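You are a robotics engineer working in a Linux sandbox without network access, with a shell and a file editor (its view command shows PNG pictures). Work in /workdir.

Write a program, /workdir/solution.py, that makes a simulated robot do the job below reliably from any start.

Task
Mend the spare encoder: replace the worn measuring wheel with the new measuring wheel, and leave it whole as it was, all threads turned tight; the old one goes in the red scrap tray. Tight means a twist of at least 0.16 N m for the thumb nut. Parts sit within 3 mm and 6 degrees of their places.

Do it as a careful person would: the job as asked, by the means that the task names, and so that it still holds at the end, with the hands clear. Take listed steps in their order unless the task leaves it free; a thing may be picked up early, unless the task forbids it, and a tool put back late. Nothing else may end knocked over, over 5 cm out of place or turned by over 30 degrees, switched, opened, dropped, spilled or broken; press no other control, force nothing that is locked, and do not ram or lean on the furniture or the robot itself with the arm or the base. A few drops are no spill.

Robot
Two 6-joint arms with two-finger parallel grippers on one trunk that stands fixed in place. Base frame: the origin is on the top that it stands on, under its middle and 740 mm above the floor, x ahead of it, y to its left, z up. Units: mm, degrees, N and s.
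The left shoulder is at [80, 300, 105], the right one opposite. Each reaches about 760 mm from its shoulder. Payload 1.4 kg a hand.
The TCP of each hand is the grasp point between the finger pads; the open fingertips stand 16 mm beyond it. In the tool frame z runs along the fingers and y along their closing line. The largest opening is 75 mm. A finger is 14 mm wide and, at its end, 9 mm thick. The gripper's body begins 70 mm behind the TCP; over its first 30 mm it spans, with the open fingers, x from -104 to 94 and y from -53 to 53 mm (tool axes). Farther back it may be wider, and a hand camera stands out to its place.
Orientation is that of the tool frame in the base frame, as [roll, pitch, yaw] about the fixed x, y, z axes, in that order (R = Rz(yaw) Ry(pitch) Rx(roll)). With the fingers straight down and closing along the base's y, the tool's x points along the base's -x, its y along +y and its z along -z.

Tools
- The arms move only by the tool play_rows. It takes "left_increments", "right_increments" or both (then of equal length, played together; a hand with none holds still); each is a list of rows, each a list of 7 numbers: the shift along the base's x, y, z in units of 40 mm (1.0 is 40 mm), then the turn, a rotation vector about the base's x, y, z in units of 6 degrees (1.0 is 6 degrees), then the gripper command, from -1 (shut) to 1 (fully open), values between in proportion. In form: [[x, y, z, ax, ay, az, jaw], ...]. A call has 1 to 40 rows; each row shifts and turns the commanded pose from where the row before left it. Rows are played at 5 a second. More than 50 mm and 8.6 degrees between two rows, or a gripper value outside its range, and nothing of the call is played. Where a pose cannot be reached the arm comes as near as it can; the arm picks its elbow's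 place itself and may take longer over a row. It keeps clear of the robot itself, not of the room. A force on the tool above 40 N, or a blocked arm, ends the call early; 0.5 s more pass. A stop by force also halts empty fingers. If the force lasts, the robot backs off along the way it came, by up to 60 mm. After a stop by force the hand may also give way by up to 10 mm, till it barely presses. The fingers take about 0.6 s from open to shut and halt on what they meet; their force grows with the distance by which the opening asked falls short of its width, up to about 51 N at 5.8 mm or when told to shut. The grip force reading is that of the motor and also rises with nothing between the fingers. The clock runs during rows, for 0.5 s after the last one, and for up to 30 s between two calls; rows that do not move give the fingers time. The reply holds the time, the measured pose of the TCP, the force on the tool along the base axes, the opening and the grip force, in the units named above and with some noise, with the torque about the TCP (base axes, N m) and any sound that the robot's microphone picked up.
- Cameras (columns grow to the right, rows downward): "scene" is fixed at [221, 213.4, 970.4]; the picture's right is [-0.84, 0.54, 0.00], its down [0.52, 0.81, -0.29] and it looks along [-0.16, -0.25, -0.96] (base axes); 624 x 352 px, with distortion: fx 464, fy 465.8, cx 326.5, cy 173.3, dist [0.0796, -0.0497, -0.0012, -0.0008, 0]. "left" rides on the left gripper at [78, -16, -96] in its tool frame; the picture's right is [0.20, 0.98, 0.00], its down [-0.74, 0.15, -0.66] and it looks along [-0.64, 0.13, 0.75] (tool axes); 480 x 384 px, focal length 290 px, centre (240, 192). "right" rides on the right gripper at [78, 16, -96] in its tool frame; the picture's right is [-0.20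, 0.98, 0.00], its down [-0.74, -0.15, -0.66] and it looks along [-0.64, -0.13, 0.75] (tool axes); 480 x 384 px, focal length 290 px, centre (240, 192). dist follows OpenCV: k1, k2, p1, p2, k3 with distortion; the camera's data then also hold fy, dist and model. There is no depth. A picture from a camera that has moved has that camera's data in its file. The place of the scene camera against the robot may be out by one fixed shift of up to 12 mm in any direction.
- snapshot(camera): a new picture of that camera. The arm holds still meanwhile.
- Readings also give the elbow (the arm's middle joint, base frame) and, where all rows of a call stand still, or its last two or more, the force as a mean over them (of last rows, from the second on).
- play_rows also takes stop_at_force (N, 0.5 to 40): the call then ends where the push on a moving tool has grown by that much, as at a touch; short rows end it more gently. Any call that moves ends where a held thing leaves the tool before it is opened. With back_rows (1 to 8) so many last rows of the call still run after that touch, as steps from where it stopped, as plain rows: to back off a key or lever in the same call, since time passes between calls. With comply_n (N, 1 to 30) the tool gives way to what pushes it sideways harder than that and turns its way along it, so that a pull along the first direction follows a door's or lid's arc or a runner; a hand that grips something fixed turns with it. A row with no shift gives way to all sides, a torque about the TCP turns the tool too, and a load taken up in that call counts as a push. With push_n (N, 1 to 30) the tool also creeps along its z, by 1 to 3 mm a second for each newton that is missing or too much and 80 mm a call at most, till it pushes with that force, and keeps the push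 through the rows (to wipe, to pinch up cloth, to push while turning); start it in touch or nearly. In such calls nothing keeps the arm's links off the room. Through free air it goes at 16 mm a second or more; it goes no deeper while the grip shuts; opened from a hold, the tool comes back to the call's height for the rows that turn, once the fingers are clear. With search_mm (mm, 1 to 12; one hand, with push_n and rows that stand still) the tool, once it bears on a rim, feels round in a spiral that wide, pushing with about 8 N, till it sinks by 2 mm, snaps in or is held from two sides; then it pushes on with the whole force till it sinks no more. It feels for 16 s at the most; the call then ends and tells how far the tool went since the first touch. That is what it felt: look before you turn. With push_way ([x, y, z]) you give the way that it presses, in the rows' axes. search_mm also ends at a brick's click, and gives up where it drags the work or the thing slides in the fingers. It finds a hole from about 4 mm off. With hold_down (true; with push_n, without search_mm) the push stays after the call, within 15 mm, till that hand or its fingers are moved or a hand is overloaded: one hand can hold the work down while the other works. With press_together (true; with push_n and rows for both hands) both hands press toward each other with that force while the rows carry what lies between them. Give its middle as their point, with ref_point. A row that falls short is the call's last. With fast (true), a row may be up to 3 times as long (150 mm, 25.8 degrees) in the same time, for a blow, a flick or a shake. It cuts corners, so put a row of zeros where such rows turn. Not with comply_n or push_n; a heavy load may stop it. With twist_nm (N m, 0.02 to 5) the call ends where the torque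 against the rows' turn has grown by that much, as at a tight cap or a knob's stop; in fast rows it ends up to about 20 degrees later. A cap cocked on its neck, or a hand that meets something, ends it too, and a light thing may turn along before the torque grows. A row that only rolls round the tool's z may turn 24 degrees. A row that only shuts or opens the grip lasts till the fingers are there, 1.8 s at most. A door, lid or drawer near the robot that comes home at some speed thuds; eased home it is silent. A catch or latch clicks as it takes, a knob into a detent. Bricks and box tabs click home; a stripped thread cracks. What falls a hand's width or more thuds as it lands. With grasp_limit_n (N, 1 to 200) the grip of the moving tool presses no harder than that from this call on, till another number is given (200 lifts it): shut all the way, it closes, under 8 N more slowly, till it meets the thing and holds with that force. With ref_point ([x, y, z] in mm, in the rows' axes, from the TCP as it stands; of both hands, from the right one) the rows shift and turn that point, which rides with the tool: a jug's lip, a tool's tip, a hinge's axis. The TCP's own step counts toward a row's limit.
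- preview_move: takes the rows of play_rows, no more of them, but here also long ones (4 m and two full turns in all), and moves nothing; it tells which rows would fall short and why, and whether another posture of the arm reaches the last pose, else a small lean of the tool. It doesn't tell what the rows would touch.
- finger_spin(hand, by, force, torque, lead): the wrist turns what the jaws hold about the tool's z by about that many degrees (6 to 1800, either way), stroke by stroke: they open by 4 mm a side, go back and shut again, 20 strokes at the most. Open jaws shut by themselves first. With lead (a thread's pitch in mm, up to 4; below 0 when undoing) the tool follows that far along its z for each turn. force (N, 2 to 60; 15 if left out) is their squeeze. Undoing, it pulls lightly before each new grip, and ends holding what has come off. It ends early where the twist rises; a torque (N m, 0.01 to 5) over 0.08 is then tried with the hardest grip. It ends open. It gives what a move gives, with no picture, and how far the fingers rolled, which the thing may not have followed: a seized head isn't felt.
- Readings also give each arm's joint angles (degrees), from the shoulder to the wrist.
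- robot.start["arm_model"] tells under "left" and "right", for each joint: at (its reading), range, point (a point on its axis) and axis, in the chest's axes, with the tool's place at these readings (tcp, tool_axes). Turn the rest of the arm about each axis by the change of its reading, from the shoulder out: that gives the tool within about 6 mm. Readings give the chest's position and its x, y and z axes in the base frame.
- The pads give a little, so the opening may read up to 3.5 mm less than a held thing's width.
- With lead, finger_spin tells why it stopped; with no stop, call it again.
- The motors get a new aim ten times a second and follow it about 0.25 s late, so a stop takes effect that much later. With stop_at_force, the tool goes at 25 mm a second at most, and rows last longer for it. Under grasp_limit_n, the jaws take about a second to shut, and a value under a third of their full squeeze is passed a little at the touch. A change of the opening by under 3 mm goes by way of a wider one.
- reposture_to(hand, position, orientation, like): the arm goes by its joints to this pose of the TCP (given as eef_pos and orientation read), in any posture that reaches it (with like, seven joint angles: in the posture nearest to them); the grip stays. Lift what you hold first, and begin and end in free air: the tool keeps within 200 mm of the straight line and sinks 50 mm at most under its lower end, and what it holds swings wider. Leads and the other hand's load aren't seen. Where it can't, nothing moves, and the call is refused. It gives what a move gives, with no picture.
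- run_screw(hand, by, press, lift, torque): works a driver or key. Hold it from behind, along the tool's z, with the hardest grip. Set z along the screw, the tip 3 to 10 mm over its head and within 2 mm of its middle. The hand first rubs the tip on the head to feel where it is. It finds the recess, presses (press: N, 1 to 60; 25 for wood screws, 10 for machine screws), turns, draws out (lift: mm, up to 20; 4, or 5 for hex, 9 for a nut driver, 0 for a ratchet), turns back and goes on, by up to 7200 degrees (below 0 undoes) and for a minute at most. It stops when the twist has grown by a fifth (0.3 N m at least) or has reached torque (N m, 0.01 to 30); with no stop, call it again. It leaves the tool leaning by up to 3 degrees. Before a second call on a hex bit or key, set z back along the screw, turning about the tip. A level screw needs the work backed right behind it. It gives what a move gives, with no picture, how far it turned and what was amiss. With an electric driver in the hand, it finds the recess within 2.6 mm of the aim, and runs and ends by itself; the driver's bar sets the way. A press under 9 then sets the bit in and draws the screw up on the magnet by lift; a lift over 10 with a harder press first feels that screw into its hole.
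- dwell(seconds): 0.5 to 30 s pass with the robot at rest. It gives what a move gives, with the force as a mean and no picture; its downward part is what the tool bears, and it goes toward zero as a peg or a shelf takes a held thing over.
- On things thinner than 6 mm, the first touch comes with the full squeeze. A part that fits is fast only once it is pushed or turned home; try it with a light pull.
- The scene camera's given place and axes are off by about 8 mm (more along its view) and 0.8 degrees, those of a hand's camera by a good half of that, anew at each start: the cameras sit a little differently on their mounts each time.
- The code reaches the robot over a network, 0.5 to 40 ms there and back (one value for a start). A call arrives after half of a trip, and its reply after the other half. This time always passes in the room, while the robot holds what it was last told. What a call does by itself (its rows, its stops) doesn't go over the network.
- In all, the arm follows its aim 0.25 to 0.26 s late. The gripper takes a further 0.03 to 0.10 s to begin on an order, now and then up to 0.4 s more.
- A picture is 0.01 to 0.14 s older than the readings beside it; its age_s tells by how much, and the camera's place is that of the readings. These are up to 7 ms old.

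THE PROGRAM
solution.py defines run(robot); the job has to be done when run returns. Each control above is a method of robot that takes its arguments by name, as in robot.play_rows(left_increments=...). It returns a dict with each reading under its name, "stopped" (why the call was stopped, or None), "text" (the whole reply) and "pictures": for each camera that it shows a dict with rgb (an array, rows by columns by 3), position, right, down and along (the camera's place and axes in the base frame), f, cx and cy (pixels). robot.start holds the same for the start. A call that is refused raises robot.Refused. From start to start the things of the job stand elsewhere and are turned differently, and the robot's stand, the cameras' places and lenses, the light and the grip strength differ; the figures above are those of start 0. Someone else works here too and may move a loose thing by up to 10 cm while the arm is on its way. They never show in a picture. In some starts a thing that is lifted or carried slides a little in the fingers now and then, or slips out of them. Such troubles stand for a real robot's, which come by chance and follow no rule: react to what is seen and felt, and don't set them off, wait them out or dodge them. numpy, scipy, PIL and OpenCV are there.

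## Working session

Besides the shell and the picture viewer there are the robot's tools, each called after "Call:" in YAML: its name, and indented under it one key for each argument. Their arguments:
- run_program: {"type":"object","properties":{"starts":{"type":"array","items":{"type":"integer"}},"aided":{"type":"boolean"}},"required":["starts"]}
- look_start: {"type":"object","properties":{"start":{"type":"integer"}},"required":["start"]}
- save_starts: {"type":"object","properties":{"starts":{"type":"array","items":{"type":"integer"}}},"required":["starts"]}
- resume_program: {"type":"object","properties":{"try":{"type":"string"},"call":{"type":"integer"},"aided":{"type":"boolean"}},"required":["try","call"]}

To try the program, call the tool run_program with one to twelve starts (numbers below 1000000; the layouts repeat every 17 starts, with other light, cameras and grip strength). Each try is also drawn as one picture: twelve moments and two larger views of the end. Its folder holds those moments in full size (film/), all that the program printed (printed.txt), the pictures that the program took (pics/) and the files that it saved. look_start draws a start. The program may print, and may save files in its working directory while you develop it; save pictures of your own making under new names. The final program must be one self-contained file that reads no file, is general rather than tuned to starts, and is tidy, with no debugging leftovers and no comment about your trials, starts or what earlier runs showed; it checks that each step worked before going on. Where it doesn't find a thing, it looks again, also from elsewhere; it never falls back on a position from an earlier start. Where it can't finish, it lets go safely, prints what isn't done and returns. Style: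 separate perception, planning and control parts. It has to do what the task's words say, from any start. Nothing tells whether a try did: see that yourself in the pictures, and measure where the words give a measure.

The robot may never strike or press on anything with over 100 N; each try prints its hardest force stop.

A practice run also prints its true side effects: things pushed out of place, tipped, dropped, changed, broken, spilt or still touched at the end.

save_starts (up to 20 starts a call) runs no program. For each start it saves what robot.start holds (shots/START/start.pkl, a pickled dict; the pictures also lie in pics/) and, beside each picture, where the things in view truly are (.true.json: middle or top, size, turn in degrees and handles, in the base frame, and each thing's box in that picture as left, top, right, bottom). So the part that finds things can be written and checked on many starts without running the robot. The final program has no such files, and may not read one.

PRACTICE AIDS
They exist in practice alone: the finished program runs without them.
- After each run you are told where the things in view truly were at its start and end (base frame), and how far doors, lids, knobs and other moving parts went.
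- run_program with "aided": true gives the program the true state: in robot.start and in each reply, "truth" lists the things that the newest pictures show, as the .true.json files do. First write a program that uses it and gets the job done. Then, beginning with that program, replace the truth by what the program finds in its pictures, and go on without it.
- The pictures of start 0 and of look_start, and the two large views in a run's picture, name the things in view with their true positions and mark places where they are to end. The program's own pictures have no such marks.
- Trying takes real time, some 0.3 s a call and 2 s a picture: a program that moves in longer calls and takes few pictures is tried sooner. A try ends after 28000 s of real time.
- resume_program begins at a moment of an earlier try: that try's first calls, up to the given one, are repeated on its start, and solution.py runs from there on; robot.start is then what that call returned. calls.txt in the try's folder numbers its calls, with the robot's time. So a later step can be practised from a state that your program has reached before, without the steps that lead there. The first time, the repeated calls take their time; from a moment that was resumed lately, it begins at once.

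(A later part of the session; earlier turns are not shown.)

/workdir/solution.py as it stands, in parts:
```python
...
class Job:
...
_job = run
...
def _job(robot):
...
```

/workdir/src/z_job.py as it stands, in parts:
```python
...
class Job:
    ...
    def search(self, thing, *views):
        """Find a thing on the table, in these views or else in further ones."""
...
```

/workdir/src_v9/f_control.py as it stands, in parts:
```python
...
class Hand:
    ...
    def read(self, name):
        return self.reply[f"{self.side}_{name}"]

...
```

```bash
cd /workdir; for s in 424 409 410 408; do grep "real time" runs/058_start$s/trace.txt; done; grep "^##" runs/058_start410/trace.txt | grep -v "## fix\|## spindle" | cut -c1-190 | sed -n 8,120p
```

```text
## real time 5855
## real time 962
## real time 2308
## real time 1177
## table new wheel [172.3 192.9  -2.2] 3 -68 0.87 75
## hover left [172.1 194.9  29.3] heading -50 lean 8 rank 0
## table new wheel [172.5 190.7  -2.8] 3 -63 0.91 71
## miss [ 0.5 -0.2 -0.3  0.2 -0.1  0.2] 0.0
## held new wheel 0.88 61 [ 2.  -0.2 29.5] [-10.2   0.7]
## bore in hand -0.4 20.9
## Dropped new wheel [108.5  50.    0. ] -> ([37, 91, 12], 180)
## miss [-0.3  0.2  0.3 -0.2  0.1 -0.2] 0.0
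## Setback: the fingers missed the new wheel.
## spot new wheel [30.8 93.9  0. ] 0.94
## hover left [35.7 97.7 30. ] heading -46 lean 38 rank 0
## spot new wheel [11.9 68.   0. ] 0.43
## hover left [11.4 74.1 30. ] heading 15 lean 38 rank 5
## spot new wheel None 0.32
## lying new wheel [(7, 92, -146), (2, 92, 23), (2, 146, 98), (1, 79, 173), (1, 61, -132), (0, 38, -97), (-1, 146, 135)] [21.9 47.5  8.8] [np.float64(0.47)]
## hover left [32.4 54.6 48. ] heading -50 lean 41 rank 0
## table new wheel [15.7  3.5  8.8] 90 -143 0.13 -14
## spot new wheel None 0.04
## Setback: the new wheel is not where it was.
## spot new wheel [30.8 93.9  0. ] 0.94
## hover left [35.7 97.7 30. ] heading -46 lean 38 rank 0
## spot new wheel None 0.34
## hover left [27.  98.8 30. ] heading 46 lean 38 rank 0
## spot new wheel [50.4 84.8  0. ] 0.68
## lying new wheel [(23, 178, 78), (23, 178, 75), (9, 98, -134), (8, 105, -124), (4, 26, 45), (4, 27, 41), (4, 2, 22)] [30.9 85.9 -7.6] [np.float64(0.9)]
## lying new wheel [(57, 179, -44), (57, 179, -44), (37, 179, -49), (35, 178, -53), (6, 102, -123), (-3, 4, 19), (-5, 95, -133)] [42.6 85.5  0.2] [np.float64(0.89)]
## hover left [37.8 90.4 25.5] heading 50 lean 43 rank 0
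## table new wheel [43.9 83.4 -1.3] 178 -40 0.77 32
## hover left [39.1 88.2 24. ] heading 50 lean 43 rank 0
## table new wheel [44.1 83.2 -1.2] 178 -42 0.75 29
## miss [-2.3 -2.7 -0.1 -0.6  0.7 -0.3] 0.0
## hover left [244.4  99.3  38.7] heading 0 lean -10 rank 11
## set down [239.3 105.1  -1.7] 127
## hover left [238.3 106.1  29.9] heading 0 lean 8 rank 0
## spot new wheel [234.8 110.    0. ] 0.94
## hover left [234.8 111.3  29.9] heading -45 lean 8 rank 0
## spot new wheel [231.7 107.7   0. ] 0.94
## lying new wheel [(37, 180, -44), (37, 180, -72), (36, 179, -89), (36, 180, -25), (36, 180, -22), (36, 180, -108), (35, 180, -49)] [230.8 112.7   2.4] [np.float64(0.81)]
## lying new wheel [(65, 180, -65), (64, 180, -79), (64, 179, -117), (63, 179, -89), (63, 179, -44), (63, 179, -39), (63, 179, -69)] [231.4 113.1   1.2] [np.float64(0.62)]
## hover left [226.6 117.9  26.6] heading 2 lean 43 rank 0
## table new wheel [232.6 109.1  -7.6] 179 141 0.44 9
## hover left [227.8 114.   17.8] heading 2 lean 43 rank 0
## table new wheel [238.3 107.   -7.9] 178 155 0.53 18
## miss [-0.4 -0.7  1.2  0.1  0.2  0. ] 0.0
## hover left [248.7 112.3  38.8] heading 87 lean -45 rank 0
## set down [239.9 102.   -0.6] 90
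## hover left [238.9 103.   29.9] heading 0 lean 8 rank 0
## spot new wheel [260.8 103.8   0. ] 0.36
## hover left [260.7 105.2  29.9] heading -45 lean 8 rank 0
## spot new wheel None 0.26
## lying new wheel [(2, 92, 34), (1, 94, -146), (1, 93, 58), (-2, 94, -118), (-5, 66, -93), (-5, 68, 44), (-5, 87, -94)] [248.4 110.8 -11.1] [np.float64(0.35)]
## spot new wheel None 0.26
## Setback: the new wheel is not where it was.
## spot new wheel [258.1 129.9   0. ] 0.3
## hover left [257.  130.8  29.9] heading 0 lean 8 rank 0
## spot new wheel None 0.28
## hover left [258.  131.3  29.9] heading -45 lean 8 rank 0
## spot new wheel None 0.26
## lying new wheel [(6, 87, -150), (4, 89, 58), (3, 89, -128), (-4, 116, 83), (-5, 89, 25), (-7, 87, -91), (-7, 96, 78)] [253.6 112.3  -5. ] [np.float64(0.37)]
## spot new wheel None 0.26
## Setback: the new wheel is not where it was.
## spot new wheel [239.2 123.2   0. ] 0.24
## hover left [238.2 124.2  29.9] heading 0 lean 8 rank 0
## spot new wheel None 0.28
## hover left [239.2 124.6  29.9] heading -45 lean 8 rank 0
## spot new wheel None 0.27
## lying new wheel [(2, 88, 55), (1, 91, -146), (1, 91, -125), (-1, 117, -132), (-4, 87, -102), (-4, 85, 33), (-6, 129, -145)] [240.1 114.6  -6.9] [np.float64(0.32)]
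## spot new wheel None 0.27
## Setback: the new wheel is not where it was.
## spot new wheel [277.2 123.2   0. ] 0.24
## hover left [276.1 124.1  29.9] heading 0 lean 8 rank 0
## spot new wheel None 0.32
## hover left [277.  124.6  29.9] heading -45 lean 8 rank 0
## spot new wheel None 0.29
## lying new wheel [(0, 95, 56), (-2, 96, -124), (-3, 72, 43), (-7, 90, -96), (-7, 136, 45), (-8, 96, -171), (-9, 135, 25)] [250.5 112.2  -4. ] [np.float64(0.3)]
## spot new wheel None 0.29
## Setback: the new wheel is not where it was.
## spot new wheel None 0.19
## spot new wheel None 0.0
## spot new wheel None 0.0
## spot new wheel [263.3 145.3   0. ] 0.2
## hover left [262.2 146.2  29.9] heading 0 lean 8 rank 0
## spot new wheel None 0.31
## hover left [263.1 146.7  29.9] heading -45 lean 8 rank 0
## spot new wheel None 0.25
## lying new wheel [(-2, 89, -144), (-3, 89, -103), (-4, 91, 32), (-5, 99, 57), (-8, 95, 14), (-9, 119, 37), (-10, 111, -136)] [242.6 124.1 -10.9] [np.float64(0.3)]
## spot new wheel None 0.25
## Setback: the new wheel is not where it was.
## spot new wheel None 0.18
## spot new wheel None 0.0
## spot new wheel None 0.0
## spot new wheel None 0.19
## spot new wheel None 0.35
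## spot new wheel None 0.02
## spot new wheel [292.9 103.7   0. ] 0.36
## hover left [291.8 104.5  29.9] heading 0 lean 8 rank 0
## spot new wheel None 0.28
## hover left [292.8 105.   29.9] heading -45 lean 8 rank 0
## spot new wheel [145.5 -17.1   0. ] 0.44
## lying new wheel [(5, 89, 48), (2, 94, -133), (-5, 93, 75), (-6, 103, -126), (-6, 88, -91), (-7, 96, 43), (-9, 113, -134)] [262.   89.7 -13.2] [np.float64(0.41)]
## spot new wheel [145.5 -17.1   0. ] 0.44
## Setback: the new wheel is not where it was.
## hover left [144.8 -15.9  29.9] heading 15 lean 8 rank 0
## spot new wheel None 0.32
## hover left [145.9 -15.7  29.9] heading -30 lean 8 rank 0
## spot new wheel None 0.32
## lying new wheel [(7, 93, -147), (6, 65, -88), (5, 85, -124), (5, 47, 46), (4, 34, 13), (4, 89, 59), (4, 119, 94)] [161.9 -12.3  -0.7] [np.float64(0.73)]
## lying new wheel [(9, 93, -147), (8, 85, 62), (7, 84, -124), (2, 65, -88), (2, 87, -73), (2, 90, -28), (1, 87, -101)] [170.9  -3.    1.2] [np.float64(0.33)]
## spot new wheel None 0.32
## Setback: the new wheel is not where it was.
## spot new wheel None 0.18
## spot new wheel None 0.0
## spot new wheel None 0.0
```

```bash
cd /workdir && python3 - <<'EOF'
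import glob,re
for f in sorted(glob.glob('runs/*/trace.txt')):
    n=int(f.split('/')[1][:3])
    if n<20 or n>56: continue
    L=open(f).read().split('\n')
    if any(l.startswith('## Plan') or l.startswith('## Drop') for l in L): continue
    for i,l in enumerate(L):
        if 'slipped out' in l:
            prev=[x for x in L[:i] if not x.startswith('##')][-1]
            m=re.search(r' p\[(.*?)\]',prev); who=prev.split(' ')[1][:44]
            nxt=next((x for x in L[i:i+400] if x.startswith('## table')), '')
            print(f.split('/')[1], l[16:27], who, '['+(m.group(1) if m else '')+']', '|', nxt[9:60], '|', 'DONE' if any('Done:' in x for x in L) else 'FAIL')
EOF
```

```text
025_start243 worn wheel  rise<lift_clear<lift_off<take<scrap<persist [135.1, 17.6, 115.2] | worn wheel [ 255.7 -102.2    2.4] 1 69 1.0 48 | DONE
025_start246 washer slip rise<take_from_table<take<fit<persist [249.2, 75.1, 34.7] | washer [265.4 102.5  -3.3] 0 41 0.94 45 | DONE
025_start247 worn wheel  rise<lift_clear<lift_off<take<scrap<persist [119.8, 40.4, 131.0] | worn wheel [ 208.2 -191.    -1.3] 2 90 1.0 48 | DONE
029_start316 new wheel s travel<travel<go<bring_over_stud<slide_on<fi [139.6, 149.7, 106.5] | new wheel [133.5 195.1  -3.8] 1 -26 0.99 86 | DONE
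036_start365 new wheel s travel<travel<hover<hover_with_load<lay_asid [101.5, 160.4, 83.7] | new wheel [ 17.8 155.3  -0.7] 0 -155 0.86 74 | DONE
038_start371 washer slip rise<lift_clear<lift_off<take<take_off<persi [118.6, 17.6, 134.8] | worn wheel [ 162.9 -119.1    2.9] 0 95 1.0 48 | DONE
038_start371 new wheel s rise<take_from_table<take<fit<persist [-6.7, 136.1, 61.4] | new wheel [  2.  159.   -1.1] 1 157 0.81 68 | DONE
038_start371 washer slip rise<take_from_table<take<fit<persist [248.9, 62.5, 43.6] | washer [262.1  80.6  -7.1] 0 -25 0.94 45 | DONE
042_start380 washer slip travel<travel<hover<hover_with_load<lay_asid [244.2, 49.9, 65.8] |  | FAIL
042_start380 worn wheel  rise<lift_clear<lift_off<take<scrap<persist [137.6, 19.3, 152.1] |  | FAIL
042_start382 new wheel s travel<travel<hover<hover_with_load<lay_asid [193.0, 120.7, 105.2] | new wheel [113.7 119.5   0.4] 10 92 0.75 77 | DONE
042_start385 worn wheel  rise<lift_clear<lift_off<take<scrap<persist [125.4, 33.6, 159.9] | worn wheel [ 211.  -149.9    1.1] 1 110 1.0 48 | DONE
042_start385 worn wheel  rise<lift_clear<lift_off<take<scrap<persist [128.6, 31.8, 160.1] | worn wheel [ 211.  -149.9    1.1] 1 110 1.0 48 | DONE
043_start380 washer slip rise<lift_clear<lift_off<_lift_off<take<take [117.6, 20.6, 133.3] | worn wheel [ 204.7 -146.1    1.1] 1 84 1.0 48 | DONE
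043_start380 washer slip rise<lift_clear<lift_off<_lift_off<take<take [118.7, 21.0, 140.9] | worn wheel [ 204.7 -146.1    1.1] 1 84 1.0 48 | DONE
043_start380 new wheel s travel<travel<go<bring_over_stud<_off<_over< [156.8, 32.8, 163.8] | new wheel [202.4  61.8  -3.4] 1 21 0.97 83 | DONE
043_start380 washer slip travel<travel<go<bring_over_stud<_off<_over< [155.5, 9.4, 143.8] | washer [297.   97.6  -7.3] 0 48 0.92 44 | DONE
043_start380 washer slip travel<travel<go<bring_over_stud<_off<_over< [298.4, 90.8, 59.6] | washer [288.1  89.4  -7.2] 0 18 0.94 45 | DONE
043_start380 washer slip travel<travel<go<bring_over_stud<_off<_over< [217.6, 45.2, 116.2] | washer [151.5  31.1  -2.1] 30 -3 0.18 -3 | DONE
043_start391 washer slip rise<lift_clear<lift_off<_lift_off<take<take [129.8, 29.8, 133.8] | worn wheel [ 246.1 -176.    -0.9] 1 137 0.98 47 | FAIL
045_start380 worn wheel  rise<lift_clear<lift_off<_lift_off<take<scra [137.6, 17.5, 123.3] | worn wheel [ 205.9 -149.3    1.4] 1 127 1.0 48 | DONE
045_start396 washer slip rise<lift_clear<lift_off<_lift_off<take<take [121.6, 21.9, 138.9] | worn wheel [ 228.1 -112.6    2.9] 1 78 1.0 48 | DONE
045_start399 washer slip travel<travel<hover<hover_with_load<lay_asid [248.3, 73.5, 62.5] | washer [202.6  52.3  -1.6] 1 139 0.67 32 | DONE
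046_start399 worn wheel  rise<lift_clear<lift_off<_lift_off<take<scra [119.4, 34.4, 134.7] | worn wheel [ 252.6 -146.9   -1.3] 1 100 1.0 48 | DONE
047_start380 worn wheel  travel<travel<hover<hover_with_load<put_in_t [216.8, -86.2, 133.1] | worn wheel [204.6 -47.1  -2.9] 1 -97 0.88 42 | DONE
047_start413 new wheel s travel<travel<go<bring_over_stud<_over<slide [140.5, 126.7, 121.3] | new wheel [131.3 160.1  -2.1] 1 -112 0.98 84 | DONE
047_start418 washer slip travel<travel<hover<hover_with_load<lay_asid [244.1, 47.9, 98.6] | worn wheel [ 235.5 -103.5    1.6] 1 83 1.0 48 | DONE
056_start411 washer slip travel<travel<hover<hover_with_load<lay_asid [229.9, 57.5, 105.4] | washer [210.7  60.5  -1.2] 1 151 0.92 44 | DONE
056_start411 washer slip rise<take_from_table<take<fit<persist [251.0, 77.7, 49.3] | washer [261.6  83.7  -2.6] 1 -18 0.96 46 | DONE
056_start413 worn wheel  travel<travel<hover<hover_with_load<put_in_t [246.2, -131.9, 119.6] | worn wheel [ 216.5 -116.5    1.4] 0 117 1.0 48 | DONE
056_start424 new wheel s travel<travel<go<bring_over_stud<slide_on<fi [104.7, 40.9, 149.9] | new wheel [68.  66.2  2.2] 48 43 0.84 90 | FAIL
056_start424 new wheel s rise<take_from_table<take<take_off<fit<persi [50.3, 51.0, 67.7] | new wheel [62.  76.5  0.8] 0 26 0.71 55 | FAIL
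```

```bash
cd /workdir && sed -n 140,308p src/c_models.py
```

```text
def part_model(part, others=()):
    return lambda eye: unhidden([ring_edge(eye, *ring) for ring in part.rings], eye, [*part.solids, *others])


def outline_model(part):
    """A part as it shows from any side."""
    def model(eye):
        edges = [edge for cylinder in part.outline for edge in outline_edges(eye, *cylinder)]
        edges += [ring_edge(eye, radius, height, "all", channel, 1, int(1.5 * radius) + 10)
                  for radius, height, channel in part.hollows
                  if (eye[2] - height) * (1 if height else -1) > 0.25 * length(eye)]
        return unhidden(edges, eye, part.solids)
    return model


def encoder_model(stack):
    """The encoder with these (part, height) pairs on its spindle."""
    def model(eye):
        edges = [ring_edge(eye, 36.8, 21.9, "far", "blue", 1), ring_edge(eye, 36.5, 10.5, "near", "blue", 1)]
        for axis, sign in ((0, 1), (0, -1), (1, 1), (1, -1)):
            outward, along = np.eye(3)[axis] * sign, np.eye(3)[1 - axis] * PLATE_HALF[1 - axis]
            middle = outward * PLATE_HALF[axis] + [0, 0, 2.9 if eye[axis] * sign > PLATE_HALF[axis] else 8.4]
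            edges.append(line_edge(middle - along, middle + along, outward, 24, "blue", -1, 0.05))
        edges += [ring_edge(eye, 4.75, 12.6, "all", "blue", 1, 8, screw) for screw in PLATE_SCREWS]
        if stack and stack[0][1] < stack[0][0].seat + 3:      # a wheel above its seat may be cocked
            wheel, height = stack[0]
            edges += [ring_edge(eye, radius, level + height, *kind) for radius, level, *kind in wheel.rings[:2]]
        else:
            edges.append(ring_edge(eye, 10.2, 65.5, "near", "light", -1, 32))
        return unhidden(edges, eye, encoder_solids(stack))
    return model


def cover_fingers(picture, mount, opening):
    for corners in finger_outlines(opening):
        root = corners[[0, 5]] + [0, 0, -25]
        picture.cover(carry(inverse(mount), corners[:5]))
        picture.cover(carry(inverse(mount), np.vstack([corners[[0, 4, 5]], root])))
    picture.covered[int(0.83 * picture.size[1]):] = True


def cover_solids(picture, camera, place, solids):
    for solid in solids:
        picture.cover(carry(inverse(camera) @ place, cylinder_points(*solid)))


def find_mount(picture, side, opening):
    """The hand camera's true pose in the tool frame, from where it sees the open fingers."""
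    camera, model = designed_mount(side), finger_model(opening)
    picture.covered[int(0.83 * picture.size[1]):] = True
    fits = []
    for depth in (-10, 0, 10):
        start = swing_onto_edges(picture, camera, model, pose(camera[:3, 2] * depth), 24)
        fits.append(fit_model(picture, camera, model, start, (5, 3, 5, 0.35, 0.35, 0.35), (12, 8, 5, 3, 2, 1.5),
                              np.eye(4), place_of(camera)))
    best = best_of(fits)
    return Fit(inverse(best.pose) @ camera, best.share, best.support)


def best_of(fits):
    return max(fits, key=lambda fit: fit.support)


def find_encoder(picture, camera, expected, stack):
    """Fit the encoder near where it is expected or, failing that, in a ring of places round there."""
    model = encoder_model(stack)

    def near(place, span):
        def fit(start, reaches):
            return fit_model(picture, camera, model, start, (12, 12, 12, 3, 3, 4), reaches, place, place_of(camera))

        coarse = best_of(fit(start, (14, 10, 6, 4, 2.5, 1.5, 1.5))
                         for start in (place, swing_onto_edges(picture, camera, model, place, span)))
        # The wheel's rings are easily taken for one another, which tilts the fit.
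        starts = [place] + [nudged(coarse.pose, turn=tilt * camera[:3, 0]) for tilt in (-2, 2)]
        return best_of([coarse] + [fit(start, (3, 2, 1.5, 1.5)) for start in starts])

    fit = near(expected, 60)
    if fit.share > 0.8:
        return fit
    return best_of([fit] + [near(nudged(expected, 27 * direction(angle)), 30) for angle in np.arange(0.0, 360, 45)])


def find_part(picture, camera, part, expected, doubt, span):
    """Fit a part's rings, starting within span pixels of where it is expected."""
    model = part_model(part)
    starts = [expected, swing_onto_edges(picture, camera, model, expected, span, 1.5)]
    return best_of(fit_model(picture, camera, model, start, (*doubt, 0.01), (6, 4, 3, 2, 1.5), expected)
                   for start in starts)


def find_outline(picture, camera, part, expected, span, turn_doubt=4):
    """Fit a part's outline near where it is expected; the support counts clear edges less the missing ones."""
    model, eye, middle = outline_model(part), place_of(camera), part.middle(expected)
    sight = part.middle(swing_onto_edges(picture, camera, model, expected, span, 2.0)) - eye
    seen_at = eye + sight * (middle[2] - eye[2]) / sight[2]
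    start = nudged(expected, seen_at - middle)
    found = fit_model(picture, camera, model, start, (12, 12, 9, *[turn_doubt] * 3), (8, 5, 3, 2), start, seen_at).pose
    clearness = agreement(picture, camera, model, found, 1.2, 0.3)
    return Fit(found, clearness.sum() / max(len(clearness), 1), (clearness - 0.3).sum())


def find_lying(views, part, place):
    """Pose of a part that lies any way up near a place, or None; the (picture, camera) views are taken in turn."""
    def oddness(found):
        """Parts mostly lie on the flat, in one of their resting attitudes."""
        unsteady = min(abs(tilt_of(found) - tilt) for tilt in part.tilts)
        above = part.lowest(found) - place[2]
        return np.interp(unsteady, (6, 14), (0, 4)) + np.interp(above, (-30, -20, -8, 6, 30), (40, 8, 0, 0, 4))

    turns = [(0, 0, 0), (0, 180, 0)] + [tilt * direction(angle) for tilt in (35, 65, 90, 120, 150)
                                        for angle in np.arange(0.0, 360, 30 if tilt == 90 else 45)]
    guesses = [(0.0, part.set_on(place, pose(turn=turn))) for turn in turns]
    for count, view in enumerate(views):
        span, turn_doubt = (24, 4) if count else (44, 15)
        fits = [(score, find_outline(*view, part, found, span, turn_doubt)) for score, found in guesses]
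        guesses = sorted(((score + fit.support - oddness(fit.pose), fit.pose) for score, fit in fits),
                         key=lambda guess: -guess[0])[:12]
        print("lying", part.name, [(round(s), round(tilt_of(f)), round(bearing(f[:3, 2]))) for s, f in guesses[:7]], part.footing(guesses[0][1]), [round(f.share, 2) for _, f in fits if f.pose is guesses[0][1]])  # DEBUG
        if guesses[0][0] < 7 * (count + 1):
            return None
    found = guesses[0][1]
    same_both_ways = len(part.solids) == 1
    return found @ pose((0, 0, part.height), (180, 0, 0)) if same_both_ways and tilt_of(found) > 90 else found


def find_held(picture, mount, part, hold):
    """A part's pose in the tool frame; it may have slid or swung between the pads.

    Depth and tilt show only faintly, so the former pose is kept as long as it suits the picture.
    """
    model = part_model(part)

    def clearness(place):
        return agreement(picture, mount, model, place, 1.2, 0.3).sum()

    def fit(swing, span):
        expected = nudged(hold, turn=(0, swing, 0), pivot=(0, 0, PAD_MIDDLE))
        return best_of(fit_model(picture, mount, model, start, (3, 0.7, 2, 1.5, 5, 0.01), (6, 4, 3, 2, 1.5), expected,
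                                 (0, 0, PAD_MIDDLE))
                       for start in (expected, swing_onto_edges(picture, mount, model, expected, span, 1.5)))

    best = fit(0, 16)
    if best.share < 0.8:
        best = best_of([best] + [fit(swing, 24) for swing in (-40, -26, -13, 13, 26, 40)])
    return replace(best, pose=hold) if clearness(hold) > 0.75 * clearness(best.pose) else best


def find_on_spindle(picture, camera, encoder, part):
    """The height at which a part sits on the encoder's spindle, straight or cocked, or None."""
    heights = np.arange(part.seat, STUD_TOP + 1, 3.0)
    fit = best_of(fit_model(picture, camera, part_model(part, [(4.0, 0.0, STUD_TOP - height)]), raised(encoder, height),
                            (1, 1, 3, 4, 4, 0.01), (4, 2.5, 1.5)) for height in heights)
    print("spindle", part.name, difference(raised(encoder, part.seat), fit.pose), round(fit.share, 2), fit.support)  # DEBUG
    return max(fit.pose[2, 3], part.seat) if fit.share > 0.55 else None


def find_bore(picture, camera, place):
    """A wheel's pose turned so that its x points at a flat of the bore, and how clearly that shows."""
    def model(eye):
        return bore_edges()

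    def contrast(fit):
        return agreement(picture, camera, model, fit.pose, 0.4, 0.5).sum()

    fits = [fit_model(picture, camera, model, place @ pose(turn=(0, 0, angle)), (0.7, 0.7, 0.7, 0.01, 0.01, 15),
                      (3, 2, 1.5, 1.2)) for angle in (-20, 0, 20)]
    best = max(fits, key=contrast)
    return nudged(place, turn=(0, 0, difference(place, best.pose)[5])), contrast(best)
```

```bash
cd /workdir && grep -n "set down \[239.9" -A22 runs/058_start410/trace.txt | grep -v preview | cut -c1-220; ls runs/058_start410/pics | sed -n 1,60p | tr '\n' ' '; cat dev/mont.py; cat src/b_edges.py
```

```text
415:## set down [239.9 102.   -0.6] 90
416-353 relax<ease_off<set_down<lay_aside<take<grab<pers t197.7 l d[0.  0.  8.7 0.  0.  0. ] p[262.1, 123.9, 37.6] o[175.7, -45.6, -134.5] F[3.0, -0.1, 0.6] Mz-0.01 w60.7 g52.1 
417-354 ease_off<set_down<lay_aside<take<grab<persist t198.4 l d[0.  0.  1.5 0.  0.  0. ] p[262.4, 124.1, 37.6] o[175.7, -45.6, -134.4] F[-0.4, -0.3, -0.8] Mz-0.02 w60.7 g51.6 
418-355 ease_off<set_down<lay_aside<take<grab<persist t199.2 l d[0.  0.  1.5 0.  0.  0. ] p[262.4, 124.1, 37.6] o[175.7, -45.6, -134.4] F[-0.6, -0.1, -0.7] Mz0.05 w60.7 g52.0 
419-356 ease_off<set_down<lay_aside<take<grab<persist t199.9 l d[0.  0.  1.5 0.  0.  0. ] p[262.4, 124.2, 37.7] o[175.7, -45.6, -134.4] F[0.2, -0.7, -1.7] Mz0.01 w60.7 g51.9 
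420-357 ease_off<set_down<lay_aside<take<grab<persist t200.8 l d[0.  0.  1.5 0.  0.  0. ] p[261.5, 124.3, 38.7] o[175.5, -45.7, -134.3] F[6.7, -0.6, -3.9] Mz0.02 w60.7 g52.1 
421-358 grip<release<set_down<lay_aside<take<grab<persis t201.7 l d[0. 0. 0. 0. 0. 0.] p[261.8, 124.3, 39.5] o[175.7, -45.6, -134.4] F[2.8, -0.1, -2.0] Mz0.01 w74.7 g0.0 
422-359 rise<set_down<lay_aside<take<grab<persist t203.3 l d[ 0.   0.  40.7  0.   0.   0. ] p[261.0, 124.5, 78.9] o[174.7, -46.0, -133.6] F[0.4, -1.1, -3.2] Mz0.01 w74.7 g0.1 
424-## hover left [238.9 103.   29.9] heading 0 lean 8 rank 0
425-361 travel<travel<hover<study<reach_for_loose<take_f t207.5 l d[ -9.2  -8.8  38.7  16.4 -42.7 -93.2] p[253.8, 117.4, 121.2] o[179.2, 4.7, 132.4] F[2.7, -1.7, 0.3] Mz0.01 w74.7 g0.0 
426-362 look<study<reach_for_loose<take_from_table<take< left new m [252, 114, 32] y133 t90; clamp [130, 30, 95] y-90 t0; thumb [130, 30, 111] y-90 t0; worn  [130, 30, 78] y-90 t0
427-## spot new wheel [260.8 103.8   0. ] 0.36
429-## hover left [260.7 105.2  29.9] heading -45 lean 8 rank 0
430-364 travel<travel<hover<study<reach_for_loose<take_f t210.7 l d[ 21.8   2.1   0.   -1.2   2.2 -41.6] p[273.8, 119.4, 122.2] o[-179.2, 5.4, 90.6] F[-2.6, 1.1, -1.9] Mz0.05 w74.7 g0.0 
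431-365 look<study<reach_for_loose<take_from_table<take< left new m [252, 114, 32] y133 t90; clamp [130, 30, 95] y-90 t0; thumb [130, 30, 111] y-90 t0; worn  [130, 30, 78] y-90 t0
432-## spot new wheel None 0.26
433-## lying new wheel [(2, 92, 34), (1, 94, -146), (1, 93, 58), (-2, 94, -118), (-5, 66, -93), (-5, 68, 44), (-5, 87, -94)] [248.4 110.8 -11.1] [np.float64(0.35)]
434-## spot new wheel None 0.26
435-## Setback: the new wheel is not where it was.
437-367 travel<travel<go_to_rest<persist t220.4 l d[ 36.7 188.7  25.2  10.1   2.   88.3] p[311.6, 307.2, 143.6] o[179.9, -5.0, 178.2] F[3.7, -0.4, 0.1] Mz-0.06 w74.7 g0.0 
000_left.json 000_left.png 000_right.json 000_right.png 000_scene.json 000_scene.png 001_scene.json 001_scene.png 002_scene.json 002_scene.png 006_left.json 006_left.png 013_left.json 013_left.png 020_left.json 020_left.png 030_scene.json 030_scene.png 033_left.json 033_left.png 037_left.json 037_left.png 040_left.json 040_left.png 047_left.json 047_left.png 057_left.json 057_left.png 061_scene.json 061_scene.png 065_left.json 065_left.png 086_left.json 086_left.png 1014_left.json 1014_left.png 1019_left.json 1019_left.png 1140_right.json 1140_right.png 1256_right.json 1256_right.png 128_left.json 128_left.png 135_left.json 135_left.png 139_scene.json 139_scene.png 1438_right.json 1438_right.png 143_left.json 143_left.png 1446_right.json 1446_right.png 146_left.json 146_left.png 1480_left.json 1480_left.png 150_left.json 150_left.png import pickle, numpy as np, cv2
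ims=[]
for s in range(17):
    d=pickle.load(open(f'shots/{s}/start.pkl','rb'))
    im=d['pictures']['scene']['rgb'].copy()
    print(s, im.shape, {k:np.round(v,2) for k,v in d['pictures']['scene'].items() if k in('position','f','along')}, d['left_eef_pos'], d['right_eef_pos'], d['chest position'])
    cv2.putText(im,str(s),(5,20),0,0.7,(255,0,0),2)
    ims.append(im)
ims.append(ims[0]*0)
for k in range(3):
    g=ims[k*6:k*6+6]
    m=np.vstack([np.hstack(g[i:i+2]) for i in (0,2,4)])
    cv2.imwrite(f'dev/m{k}.png',m[:,:,::-1])


# =====================================================================================
# Perception: pictures, and fitting a model's edges to them
# =====================================================================================

class Picture:
    """An undistorted picture with the channels in which edges are sought."""

    def __init__(self, data):
        self.focal = np.array([data["f"], data.get("fy", data["f"])], float)
        self.centre = np.array([data["cx"], data["cy"]], float) - 0.5
        self.stated_pose = pose_from_axes(data["position"], data["right"], data["down"], data["along"])
        rgb = np.ascontiguousarray(data["rgb"], np.uint8)
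        if data.get("dist") is not None:
            lens = np.diag([*self.focal, 1.0])
            lens[:2, 2] = self.centre
            rgb = cv2.undistort(rgb, lens, np.asarray(data["dist"], float))
        self.rgb = rgb.astype(np.float32)
        self.size = np.array(rgb.shape[1::-1])
        grey = self.rgb.mean(2)
        red, green, blue = self.rgb.transpose(2, 0, 1)
        self.channels = {"light": 2.5 * grey / np.percentile(grey, 75), "shade": np.log(grey + 10),
                         "blue": 2 * np.log((blue + 8) / (red + 8)), "gold": 2 * (green - blue) / (grey + 10)}
        self.covered = np.zeros(grey.shape, bool)
        self.backdrop = None        # an earlier picture from the same place
        self._slopes = {}

    def project(self, points):
        """Pixels of points given in the camera's frame."""
        return points[..., :2] / np.maximum(points[..., 2:], 1.0) * self.focal + self.centre

    def shows(self, pixels):
        inside = ((pixels > 3) & (pixels < self.size - 4)).all(-1)
        column, row = np.moveaxis(np.clip(pixels, 0, self.size - 1).astype(int), -1, 0)
        return inside & ~self.covered[row, column]

    def cover(self, points, margin=4):
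        """Mark as hidden the convex outline of points given in the camera's frame."""
        if points[:, 2].max() < 30:
            return
        mask = np.zeros(self.covered.shape, np.uint8)
        hull = cv2.convexHull(np.clip(self.project(points), -2000, 2000).round().astype(np.int32))
        cv2.fillConvexPoly(mask, hull, 1)
        cv2.polylines(mask, [hull], True, 1, 2 * margin)
        self.covered |= mask > 0

    def sample(self, channel, pixels):
        return map_coordinates(self.channels[channel], [pixels[..., 1], pixels[..., 0]], order=1, mode="nearest")

    def slopes(self, channel, blur):
        """How a blurred channel rises to the right and downwards."""
        if (channel, blur) not in self._slopes:
            smooth = cv2.GaussianBlur(self.channels[channel], (0, 0), blur)
            self._slopes[channel, blur] = np.gradient(smooth)[::-1]
        return self._slopes[channel, blur]


@dataclass
class Edge:
    """Points on a model's edge.  The channel rises (sign 1), falls (-1) or just changes (0) outwards."""
    points: np.ndarray
    along: np.ndarray
    outward: np.ndarray
    channel: str
    sign: int

    def only(self, keep):
        return Edge(self.points[keep], self.along[keep], self.outward[keep], self.channel, self.sign)

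    def in_picture(self, picture, in_camera):
        """The points' pixels and the edge's outward normals there."""
        pixels, ahead, outside = (picture.project(carry(in_camera, self.points + 0.1 * step))
                                  for step in (0, self.along, self.outward))
        normals = (ahead - pixels)[:, ::-1] * [1, -1]
        normals /= np.linalg.norm(normals, axis=1, keepdims=True) + 1e-12
        return pixels, normals * np.sign(((outside - pixels) * normals).sum(1, keepdims=True))


def line_edge(start, end, outward, count, channel, sign, trim=0.1):
    start, end = np.asarray(start, float), np.asarray(end, float)
    points = start + np.linspace(trim, 1 - trim, count)[:, None] * (end - start)
    along = np.tile((end - start) / length(end - start), (count, 1))
    return Edge(points, along, np.tile(np.asarray(outward, float), (count, 1)), channel, sign)


def ring_edge(eye, radius, height, side, channel, sign, count=48, middle=(0, 0)):
    """A level circle: its "near" or "far" half as seen from the eye, or "all" of it."""
    angles = np.arange(count) * 360 / count
    outward = direction(angles)
    edge = Edge(outward * radius + [*middle, height], direction(angles + 90), outward, channel, sign)
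    facing = outward[:, :2] @ (eye[:2] - middle) - radius
    return edge.only({"near": facing > 0, "far": facing <= 0, "all": np.ones(count, bool)}[side])


def outline_edges(eye, radius, foot, top, channel, sign):
    """The outline of an upright cylinder, wherever the eye is."""
    edges = []
    for height, facing in ((top, 1), (foot, -1)):
        side = "far" if (eye[2] - height) * facing > 0 else "near"
        edges.append(ring_edge(eye, radius, height, side, channel, sign, int(1.5 * radius) + 16))
        edges[-1].outward[:, 2] = facing
    if length(eye[:2]) > radius:
        grazing = np.degrees(np.arccos(radius / length(eye[:2])))
        for outward in direction(bearing(eye) + np.array([-grazing, grazing])):
            ends = [radius * outward + [0, 0, height] for height in (foot, top)]
            edges.append(line_edge(*ends, outward, 3, channel, sign, 0.2))
    return edges


def behind_cylinders(points, eye, cylinders, margin=1.5):
    """Which points are hidden by upright cylinders (radius, foot, top) on the z axis, their own apart."""
    sight = eye - points
    closest = -(points[:, :2] * sight[:, :2]).sum(1) / (sight[:, :2] ** 2).sum(1)
    spread = np.linalg.norm(points[:, :2], axis=1)
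    hidden = np.zeros(len(points), bool)
    for radius, foot, top in cylinders:
        enter, leave = np.sort([(level - points[:, 2]) / (sight[:, 2] + 1e-9) for level in (foot, top)], axis=0).clip(0)
        nearest = points[:, :2] + np.clip(closest, enter, leave)[:, None] * sight[:, :2]
        own = (spread < radius + margin) & (points[:, 2] > foot - 1) & (points[:, 2] < top + 1)
        hidden |= ~own & (leave * np.abs(sight[:, 2]) > 1) & (np.linalg.norm(nearest, axis=1) < radius + margin)
    return hidden


def cylinder_points(radius, foot, top):
    ring = direction(np.arange(0, 360, 15.0)) * radius
    return np.vstack([ring + [0, 0, foot], ring + [0, 0, top]])


def strongest_steps(picture, edge, pixels, normals, reach):
    """Along each normal: the offset and the strength of the best step of the edge's kind."""
    offsets = np.arange(-reach - 1.5, reach + 1.51, 0.5)
    line = pixels[:, None] + offsets[:, None] * normals[:, None]
    sideways = (normals[:, ::-1] * [1, -1])[:, None]
    profile = np.mean([picture.sample(edge.channel, line + k * sideways) for k in (-1, 0, 1)], 0)
    slope = (profile[:, 4:] + profile[:, 3:-1] - profile[:, 1:-3] - profile[:, :-4]) / 2
    slope = slope * edge.sign if edge.sign else np.abs(slope)
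    before, here, after, offsets = slope[:, :-2], slope[:, 1:-1], slope[:, 2:], offsets[3:-3]
    merit = here * (here >= before) * (here >= after) * np.exp(-0.5 * (offsets / reach) ** 2)
    best = np.arange(len(pixels)), merit.argmax(1)
    bend = np.minimum(before[best] - 2 * here[best] + after[best], -1e-6)
    return offsets[best[1]] + 0.25 * (before[best] - after[best]) / bend, np.where(merit[best] > 0, here[best], 0)


@dataclass
class Fit:
    """A fitted pose, the share of the visible model points that lie on an edge, and their number."""
    pose: np.ndarray
    share: float
    support: float

    @property
    def majority(self):
        """By how many the points on an edge outnumber the others."""
        return self.support * (2 - 1 / max(self.share, 0.01))


def visible_edges(picture, model, in_camera):
    """(edge, pixels, normals) for what the picture can show of a model."""
    found = []
    for edge in model(place_of(inverse(in_camera))):
        pixels, normals = edge.in_picture(picture, in_camera)
        keep = picture.shows(pixels)
        if keep.any():
            found.append((edge.only(keep), pixels[keep], normals[keep]))
    return found


def fit_model(picture, camera, model, start, doubt, reaches=(8, 5, 3, 2, 1.5), expected=None, pivot=None):
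    """Pose of a model (a function from the eye's place to edges) that lays it on the picture's edges.

    All poses share one frame.  The doubt says, for each shift and each turn about the pivot,
    how far the model may be from where it is expected.
    """
    expected = start if expected is None else expected
    pivot = place_of(expected) if pivot is None else pivot
    to_camera, stiffness = inverse(camera), 1 / np.asarray(doubt, float) ** 2
    state = difference(pose(pivot), start @ inverse(expected) @ pose(pivot))

    def placed(change):
        return nudged(expected, change[:3], change[3:], pivot)

    misses, shown = np.zeros(0), 0
    for reach in reaches:
        matches, shown = [np.zeros((0, 7))], 0
        for edge, pixels, normals in visible_edges(picture, model, to_camera @ placed(state)):
            offsets, strengths = strongest_steps(picture, edge, pixels, normals, reach)
            matches.append(np.c_[edge.points, pixels + normals * offsets[:, None], normals][strengths > 0.08])
            shown += len(pixels)
        points, targets, normals = np.split(np.vstack(matches), [3, 5], axis=1)

        def gaps(change):
            return ((picture.project(carry(to_camera @ placed(change), points)) - targets) * normals).sum(1)

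        misses = gaps(state)
        slopes = np.stack([(gaps(state + 0.01 * step) - misses) / 0.01 for step in np.eye(6)], 1)
        scale, step = reach / 4, np.zeros(6)
        for _ in range(6):
            weights = 1 / (scale ** 2 + (misses + slopes @ step) ** 2) / 2
            normal_matrix = slopes.T @ (slopes * weights[:, None]) + np.diag(stiffness)
            step = -np.linalg.solve(normal_matrix, slopes.T @ (weights * misses) + stiffness * state)
        state = state + step
        misses = gaps(state)
    support = int((np.abs(misses) < 0.7).sum())
    return Fit(placed(state), support / max(shown, 1), support)


def agreement(picture, camera, model, place, tolerance, full_step):
    """For each visible point of a model, from 0 to 1, how clearly an edge runs there."""
    steps = [strongest_steps(picture, *seen, 2.5 * tolerance)
             for seen in visible_edges(picture, model, inverse(camera) @ place)]
    return np.concatenate([np.zeros(0)] + [np.minimum(strength / full_step, 1) * np.exp(-(offset / tolerance) ** 2)
                                           for offset, strength in steps])


def swing_onto_edges(picture, camera, model, start, span, blur=2.5):
    """The model swung about the camera, by up to span pixels, to where its edges answer best."""
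    shifts = np.stack(np.meshgrid(*[np.arange(-span, span + 1, 2)] * 2), -1).reshape(-1, 1, 2)
    score = -2e-4 * (shifts[:, 0] ** 2).sum(1) / span
    seen = visible_edges(picture, model, inverse(camera) @ start)
    if not seen:
        return start
    for edge, pixels, normals in seen:
        column, row = np.moveaxis(np.clip(pixels + shifts, 0, picture.size - 1).round().astype(int), -1, 0)
        right, down = picture.slopes(edge.channel, blur)
        slope = right[row, column] * normals[:, 0] + down[row, column] * normals[:, 1]
        slope = slope * edge.sign if edge.sign else np.abs(slope) / 2
        score = score + (np.tanh(slope / 0.08) * picture.shows(pixels + shifts)).sum(1)
    middle = np.vstack([pixels for _, pixels, _ in seen]).mean(0)
    old, new = (camera[:3, :3] @ np.r_[(pixel - picture.centre) / picture.focal, 1]
                for pixel in (middle, middle + shifts[score.argmax(), 0]))
    turn = np.degrees(np.cross(old, new) / length(old) / length(new))
    return nudged(start, turn=turn, pivot=place_of(camera))
```

```bash
cd /workdir && python3 - <<'EOF'
import cv2, numpy as np, glob
fs=['runs/058_start410/pics/362_left.png','runs/058_start410/pics/365_left.png']
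ims=[cv2.resize(cv2.imread(f),None,fx=1.4,fy=1.4,interpolation=cv2.INTER_CUBIC) for f in fs]
cv2.imwrite('dev/v.png',np.hstack(ims))
EOF
```

```text
[ WARN:0@0.021] global loadsave.cpp:275 findDecoder imread_('runs/058_start410/pics/362_left.png'): can't open/read file: check file path/integrity
Traceback (most recent call last):
  File "<stdin>", line 3, in <module>
cv2.error: OpenCV(4.12.0) /io/opencv/modules/imgproc/src/resize.cpp:4208: error: (-215:Assertion failed) !ssize.empty() in function 'resize'
```

View /workdir/dev/v.png

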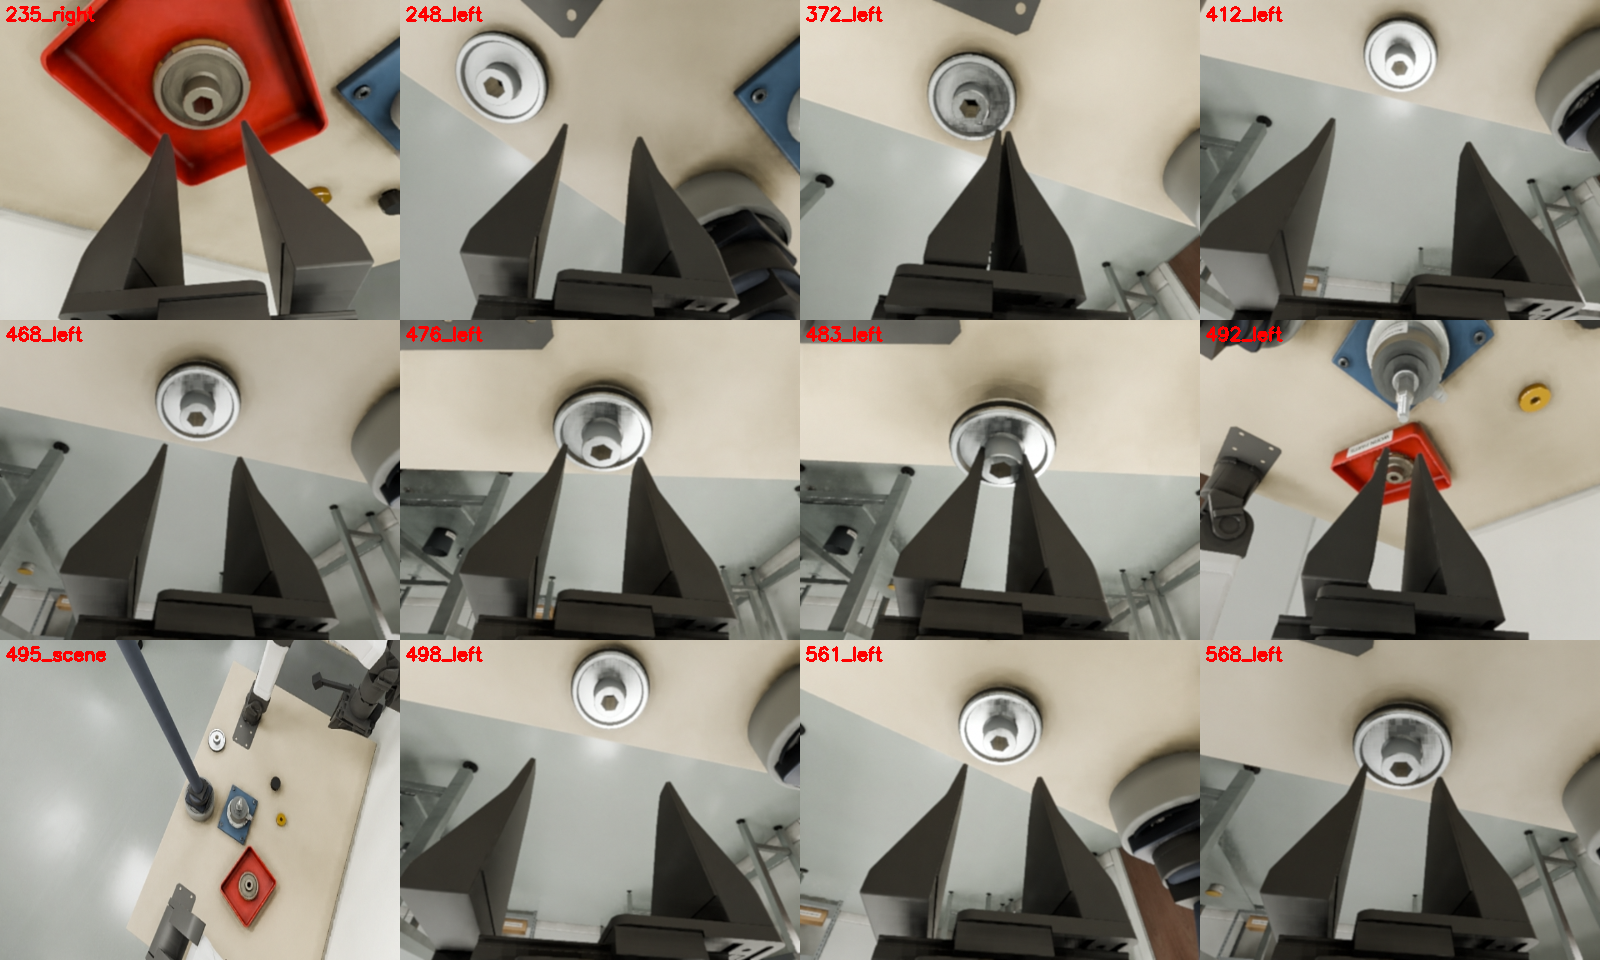

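```bash
cd /workdir && cat > dev/frames.py <<'EOF'
import sys, pickle, numpy as np, cv2
log = pickle.load(open(f'runs/{sys.argv[1]}/log.pkl', 'rb')); ims = []
for n in map(int, sys.argv[2:]):
    name, k, o = log[n]; im = cv2.resize(np.ascontiguousarray(o['pictures'][k['camera']]['rgb']), (600, 480), interpolation=cv2.INTER_CUBIC)
    cv2.putText(im, str(n), (5, 22), 0, 0.7, (255, 0, 0), 2); ims.append(im)
while len(ims) > 2 and len(ims) % 2: ims.append(ims[0] * 0)
cv2.imwrite('dev/v.png', np.vstack([np.hstack(ims[i:i + 2]) for i in range(0, len(ims), 2)])[:, :, ::-1])
EOF
grep "look<study" runs/058_start409/trace.txt | grep "t90" | cut -c1-110 | head -5; python3 dev/frames.py 058_start410 362 365
```

```text
188 look<study<reach_for_loose<take_from_table<take< left new m [252, 110, 31] y44 t90; thumb [130, 30, 111] y
191 look<study<reach_for_loose<take_from_table<take< left new m [252, 110, 31] y44 t90; clamp [130, 30, 95] y-
449 look<study<reach_for_loose<take_from_table<take< left new m [256, 110, 31] y134 t90; thumb [130, 30, 111] 
452 look<study<reach_for_loose<take_from_table<take< left new m [256, 110, 31] y134 t90; clamp [130, 30, 95] y
461 look<study<reach_for_loose<take_from_table<take< left new m [256, 110, 31] y134 t90; thumb [130, 30, 111] 
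```

View /workdir/dev/v.png

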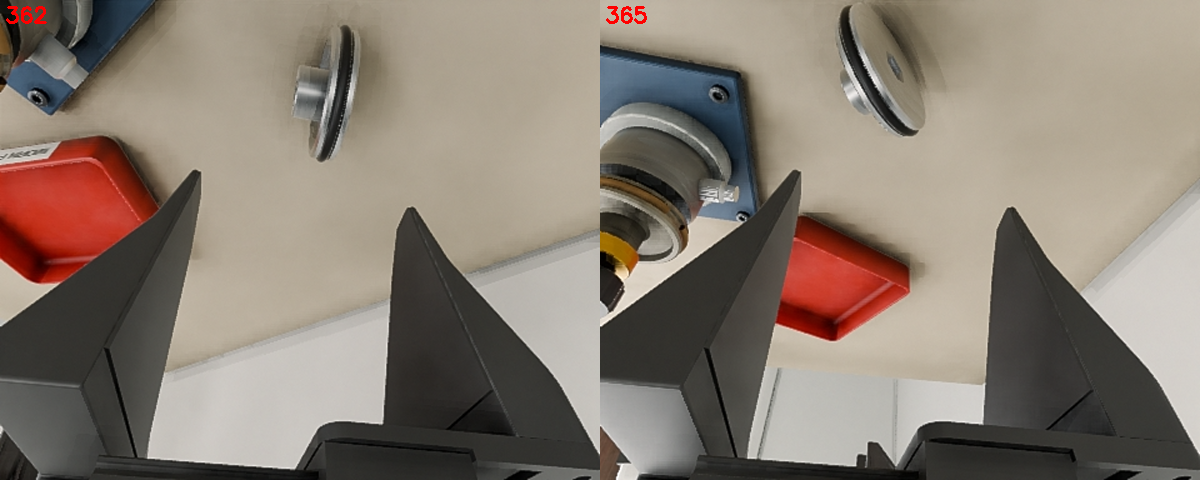

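```bash
cd /workdir && cp solution.py dev/sol058.py && cat > dev/replay.py <<'EOF'
"""replay.py module run: collects find_lying / sight_on_table inputs with the truth"""
import sys, pickle, importlib, numpy as np, io, contextlib
sys.path.insert(0, '/workdir/dev')
S = importlib.import_module(sys.argv[1]); run = sys.argv[2]
log = pickle.load(open(f'/workdir/runs/{run}/log.pkl', 'rb'))
class End(BaseException): pass
class Fake:
    Refused = RuntimeError
    def __init__(s): s.start = log[0][2]; s.n = 0
    def __getattr__(s, name):
        def g(**k):
            s.n += 1
            if s.n >= len(log) or log[s.n][0] != name or s.n > int(sys.argv[3]): raise End
            return log[s.n][2]
        return g
robot = Fake(); data = []
KEY = {'thumb nut': 'thumb', 'washer': 'clamp', 'worn wheel': 'worn', 'new wheel': 'new'}
def truth(part):
    for n in range(robot.n, max(robot.n - 40, 0), -1):
        t = [x for x in log[n][2].get('truth') or [] if x['name'].startswith(KEY[part.name])]
        if t: return t[0]
lying = S.find_lying; jobs = []
init = S.Job.__init__
def _init(self, r): init(self, r); jobs.append(self)
S.Job.__init__ = _init
def spy(views, part, place):
    data.append(dict(run=run, n=robot.n, part=part.name, place=place.copy(), truth=truth(part), encoder=jobs[0].layout.encoder.copy(),
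                     views=[(p.rgb.astype(np.uint8), p.focal, p.centre, p.covered.copy(), c.copy()) for p, c in views]))
    return lying(views, part, place)
S.find_lying = spy
try:
    with contextlib.redirect_stdout(io.StringIO()): S._job(robot)
except End: pass
pickle.dump(data, open(f'/workdir/dev/lying_{run}.pkl', 'wb')); print(run, robot.n, len(log), len(data))
EOF
nproc; for s in 408 409 410 424; do (OMP_NUM_THREADS=1 timeout 560 python3 dev/replay.py sol058 058_start$s 1400 &) ; done; sleep 5; while pgrep -f dev/replay.py >/dev/null; do sleep 3; done; ls -la dev/lying_*
```

```text
2
058_start424 1401 13470 8
058_start409 667 668 15
058_start408 852 853 7
058_start410 1401 2362 23
-rw-r--r-- 1 agent agent 10329942 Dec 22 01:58 dev/lying_058_start408.pkl
-rw-r--r-- 1 agent agent 22135314 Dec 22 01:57 dev/lying_058_start409.pkl
-rw-r--r-- 1 agent agent 32465423 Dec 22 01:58 dev/lying_058_start410.pkl
-rw-r--r-- 1 agent agent 11067989 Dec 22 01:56 dev/lying_058_start424.pkl
```

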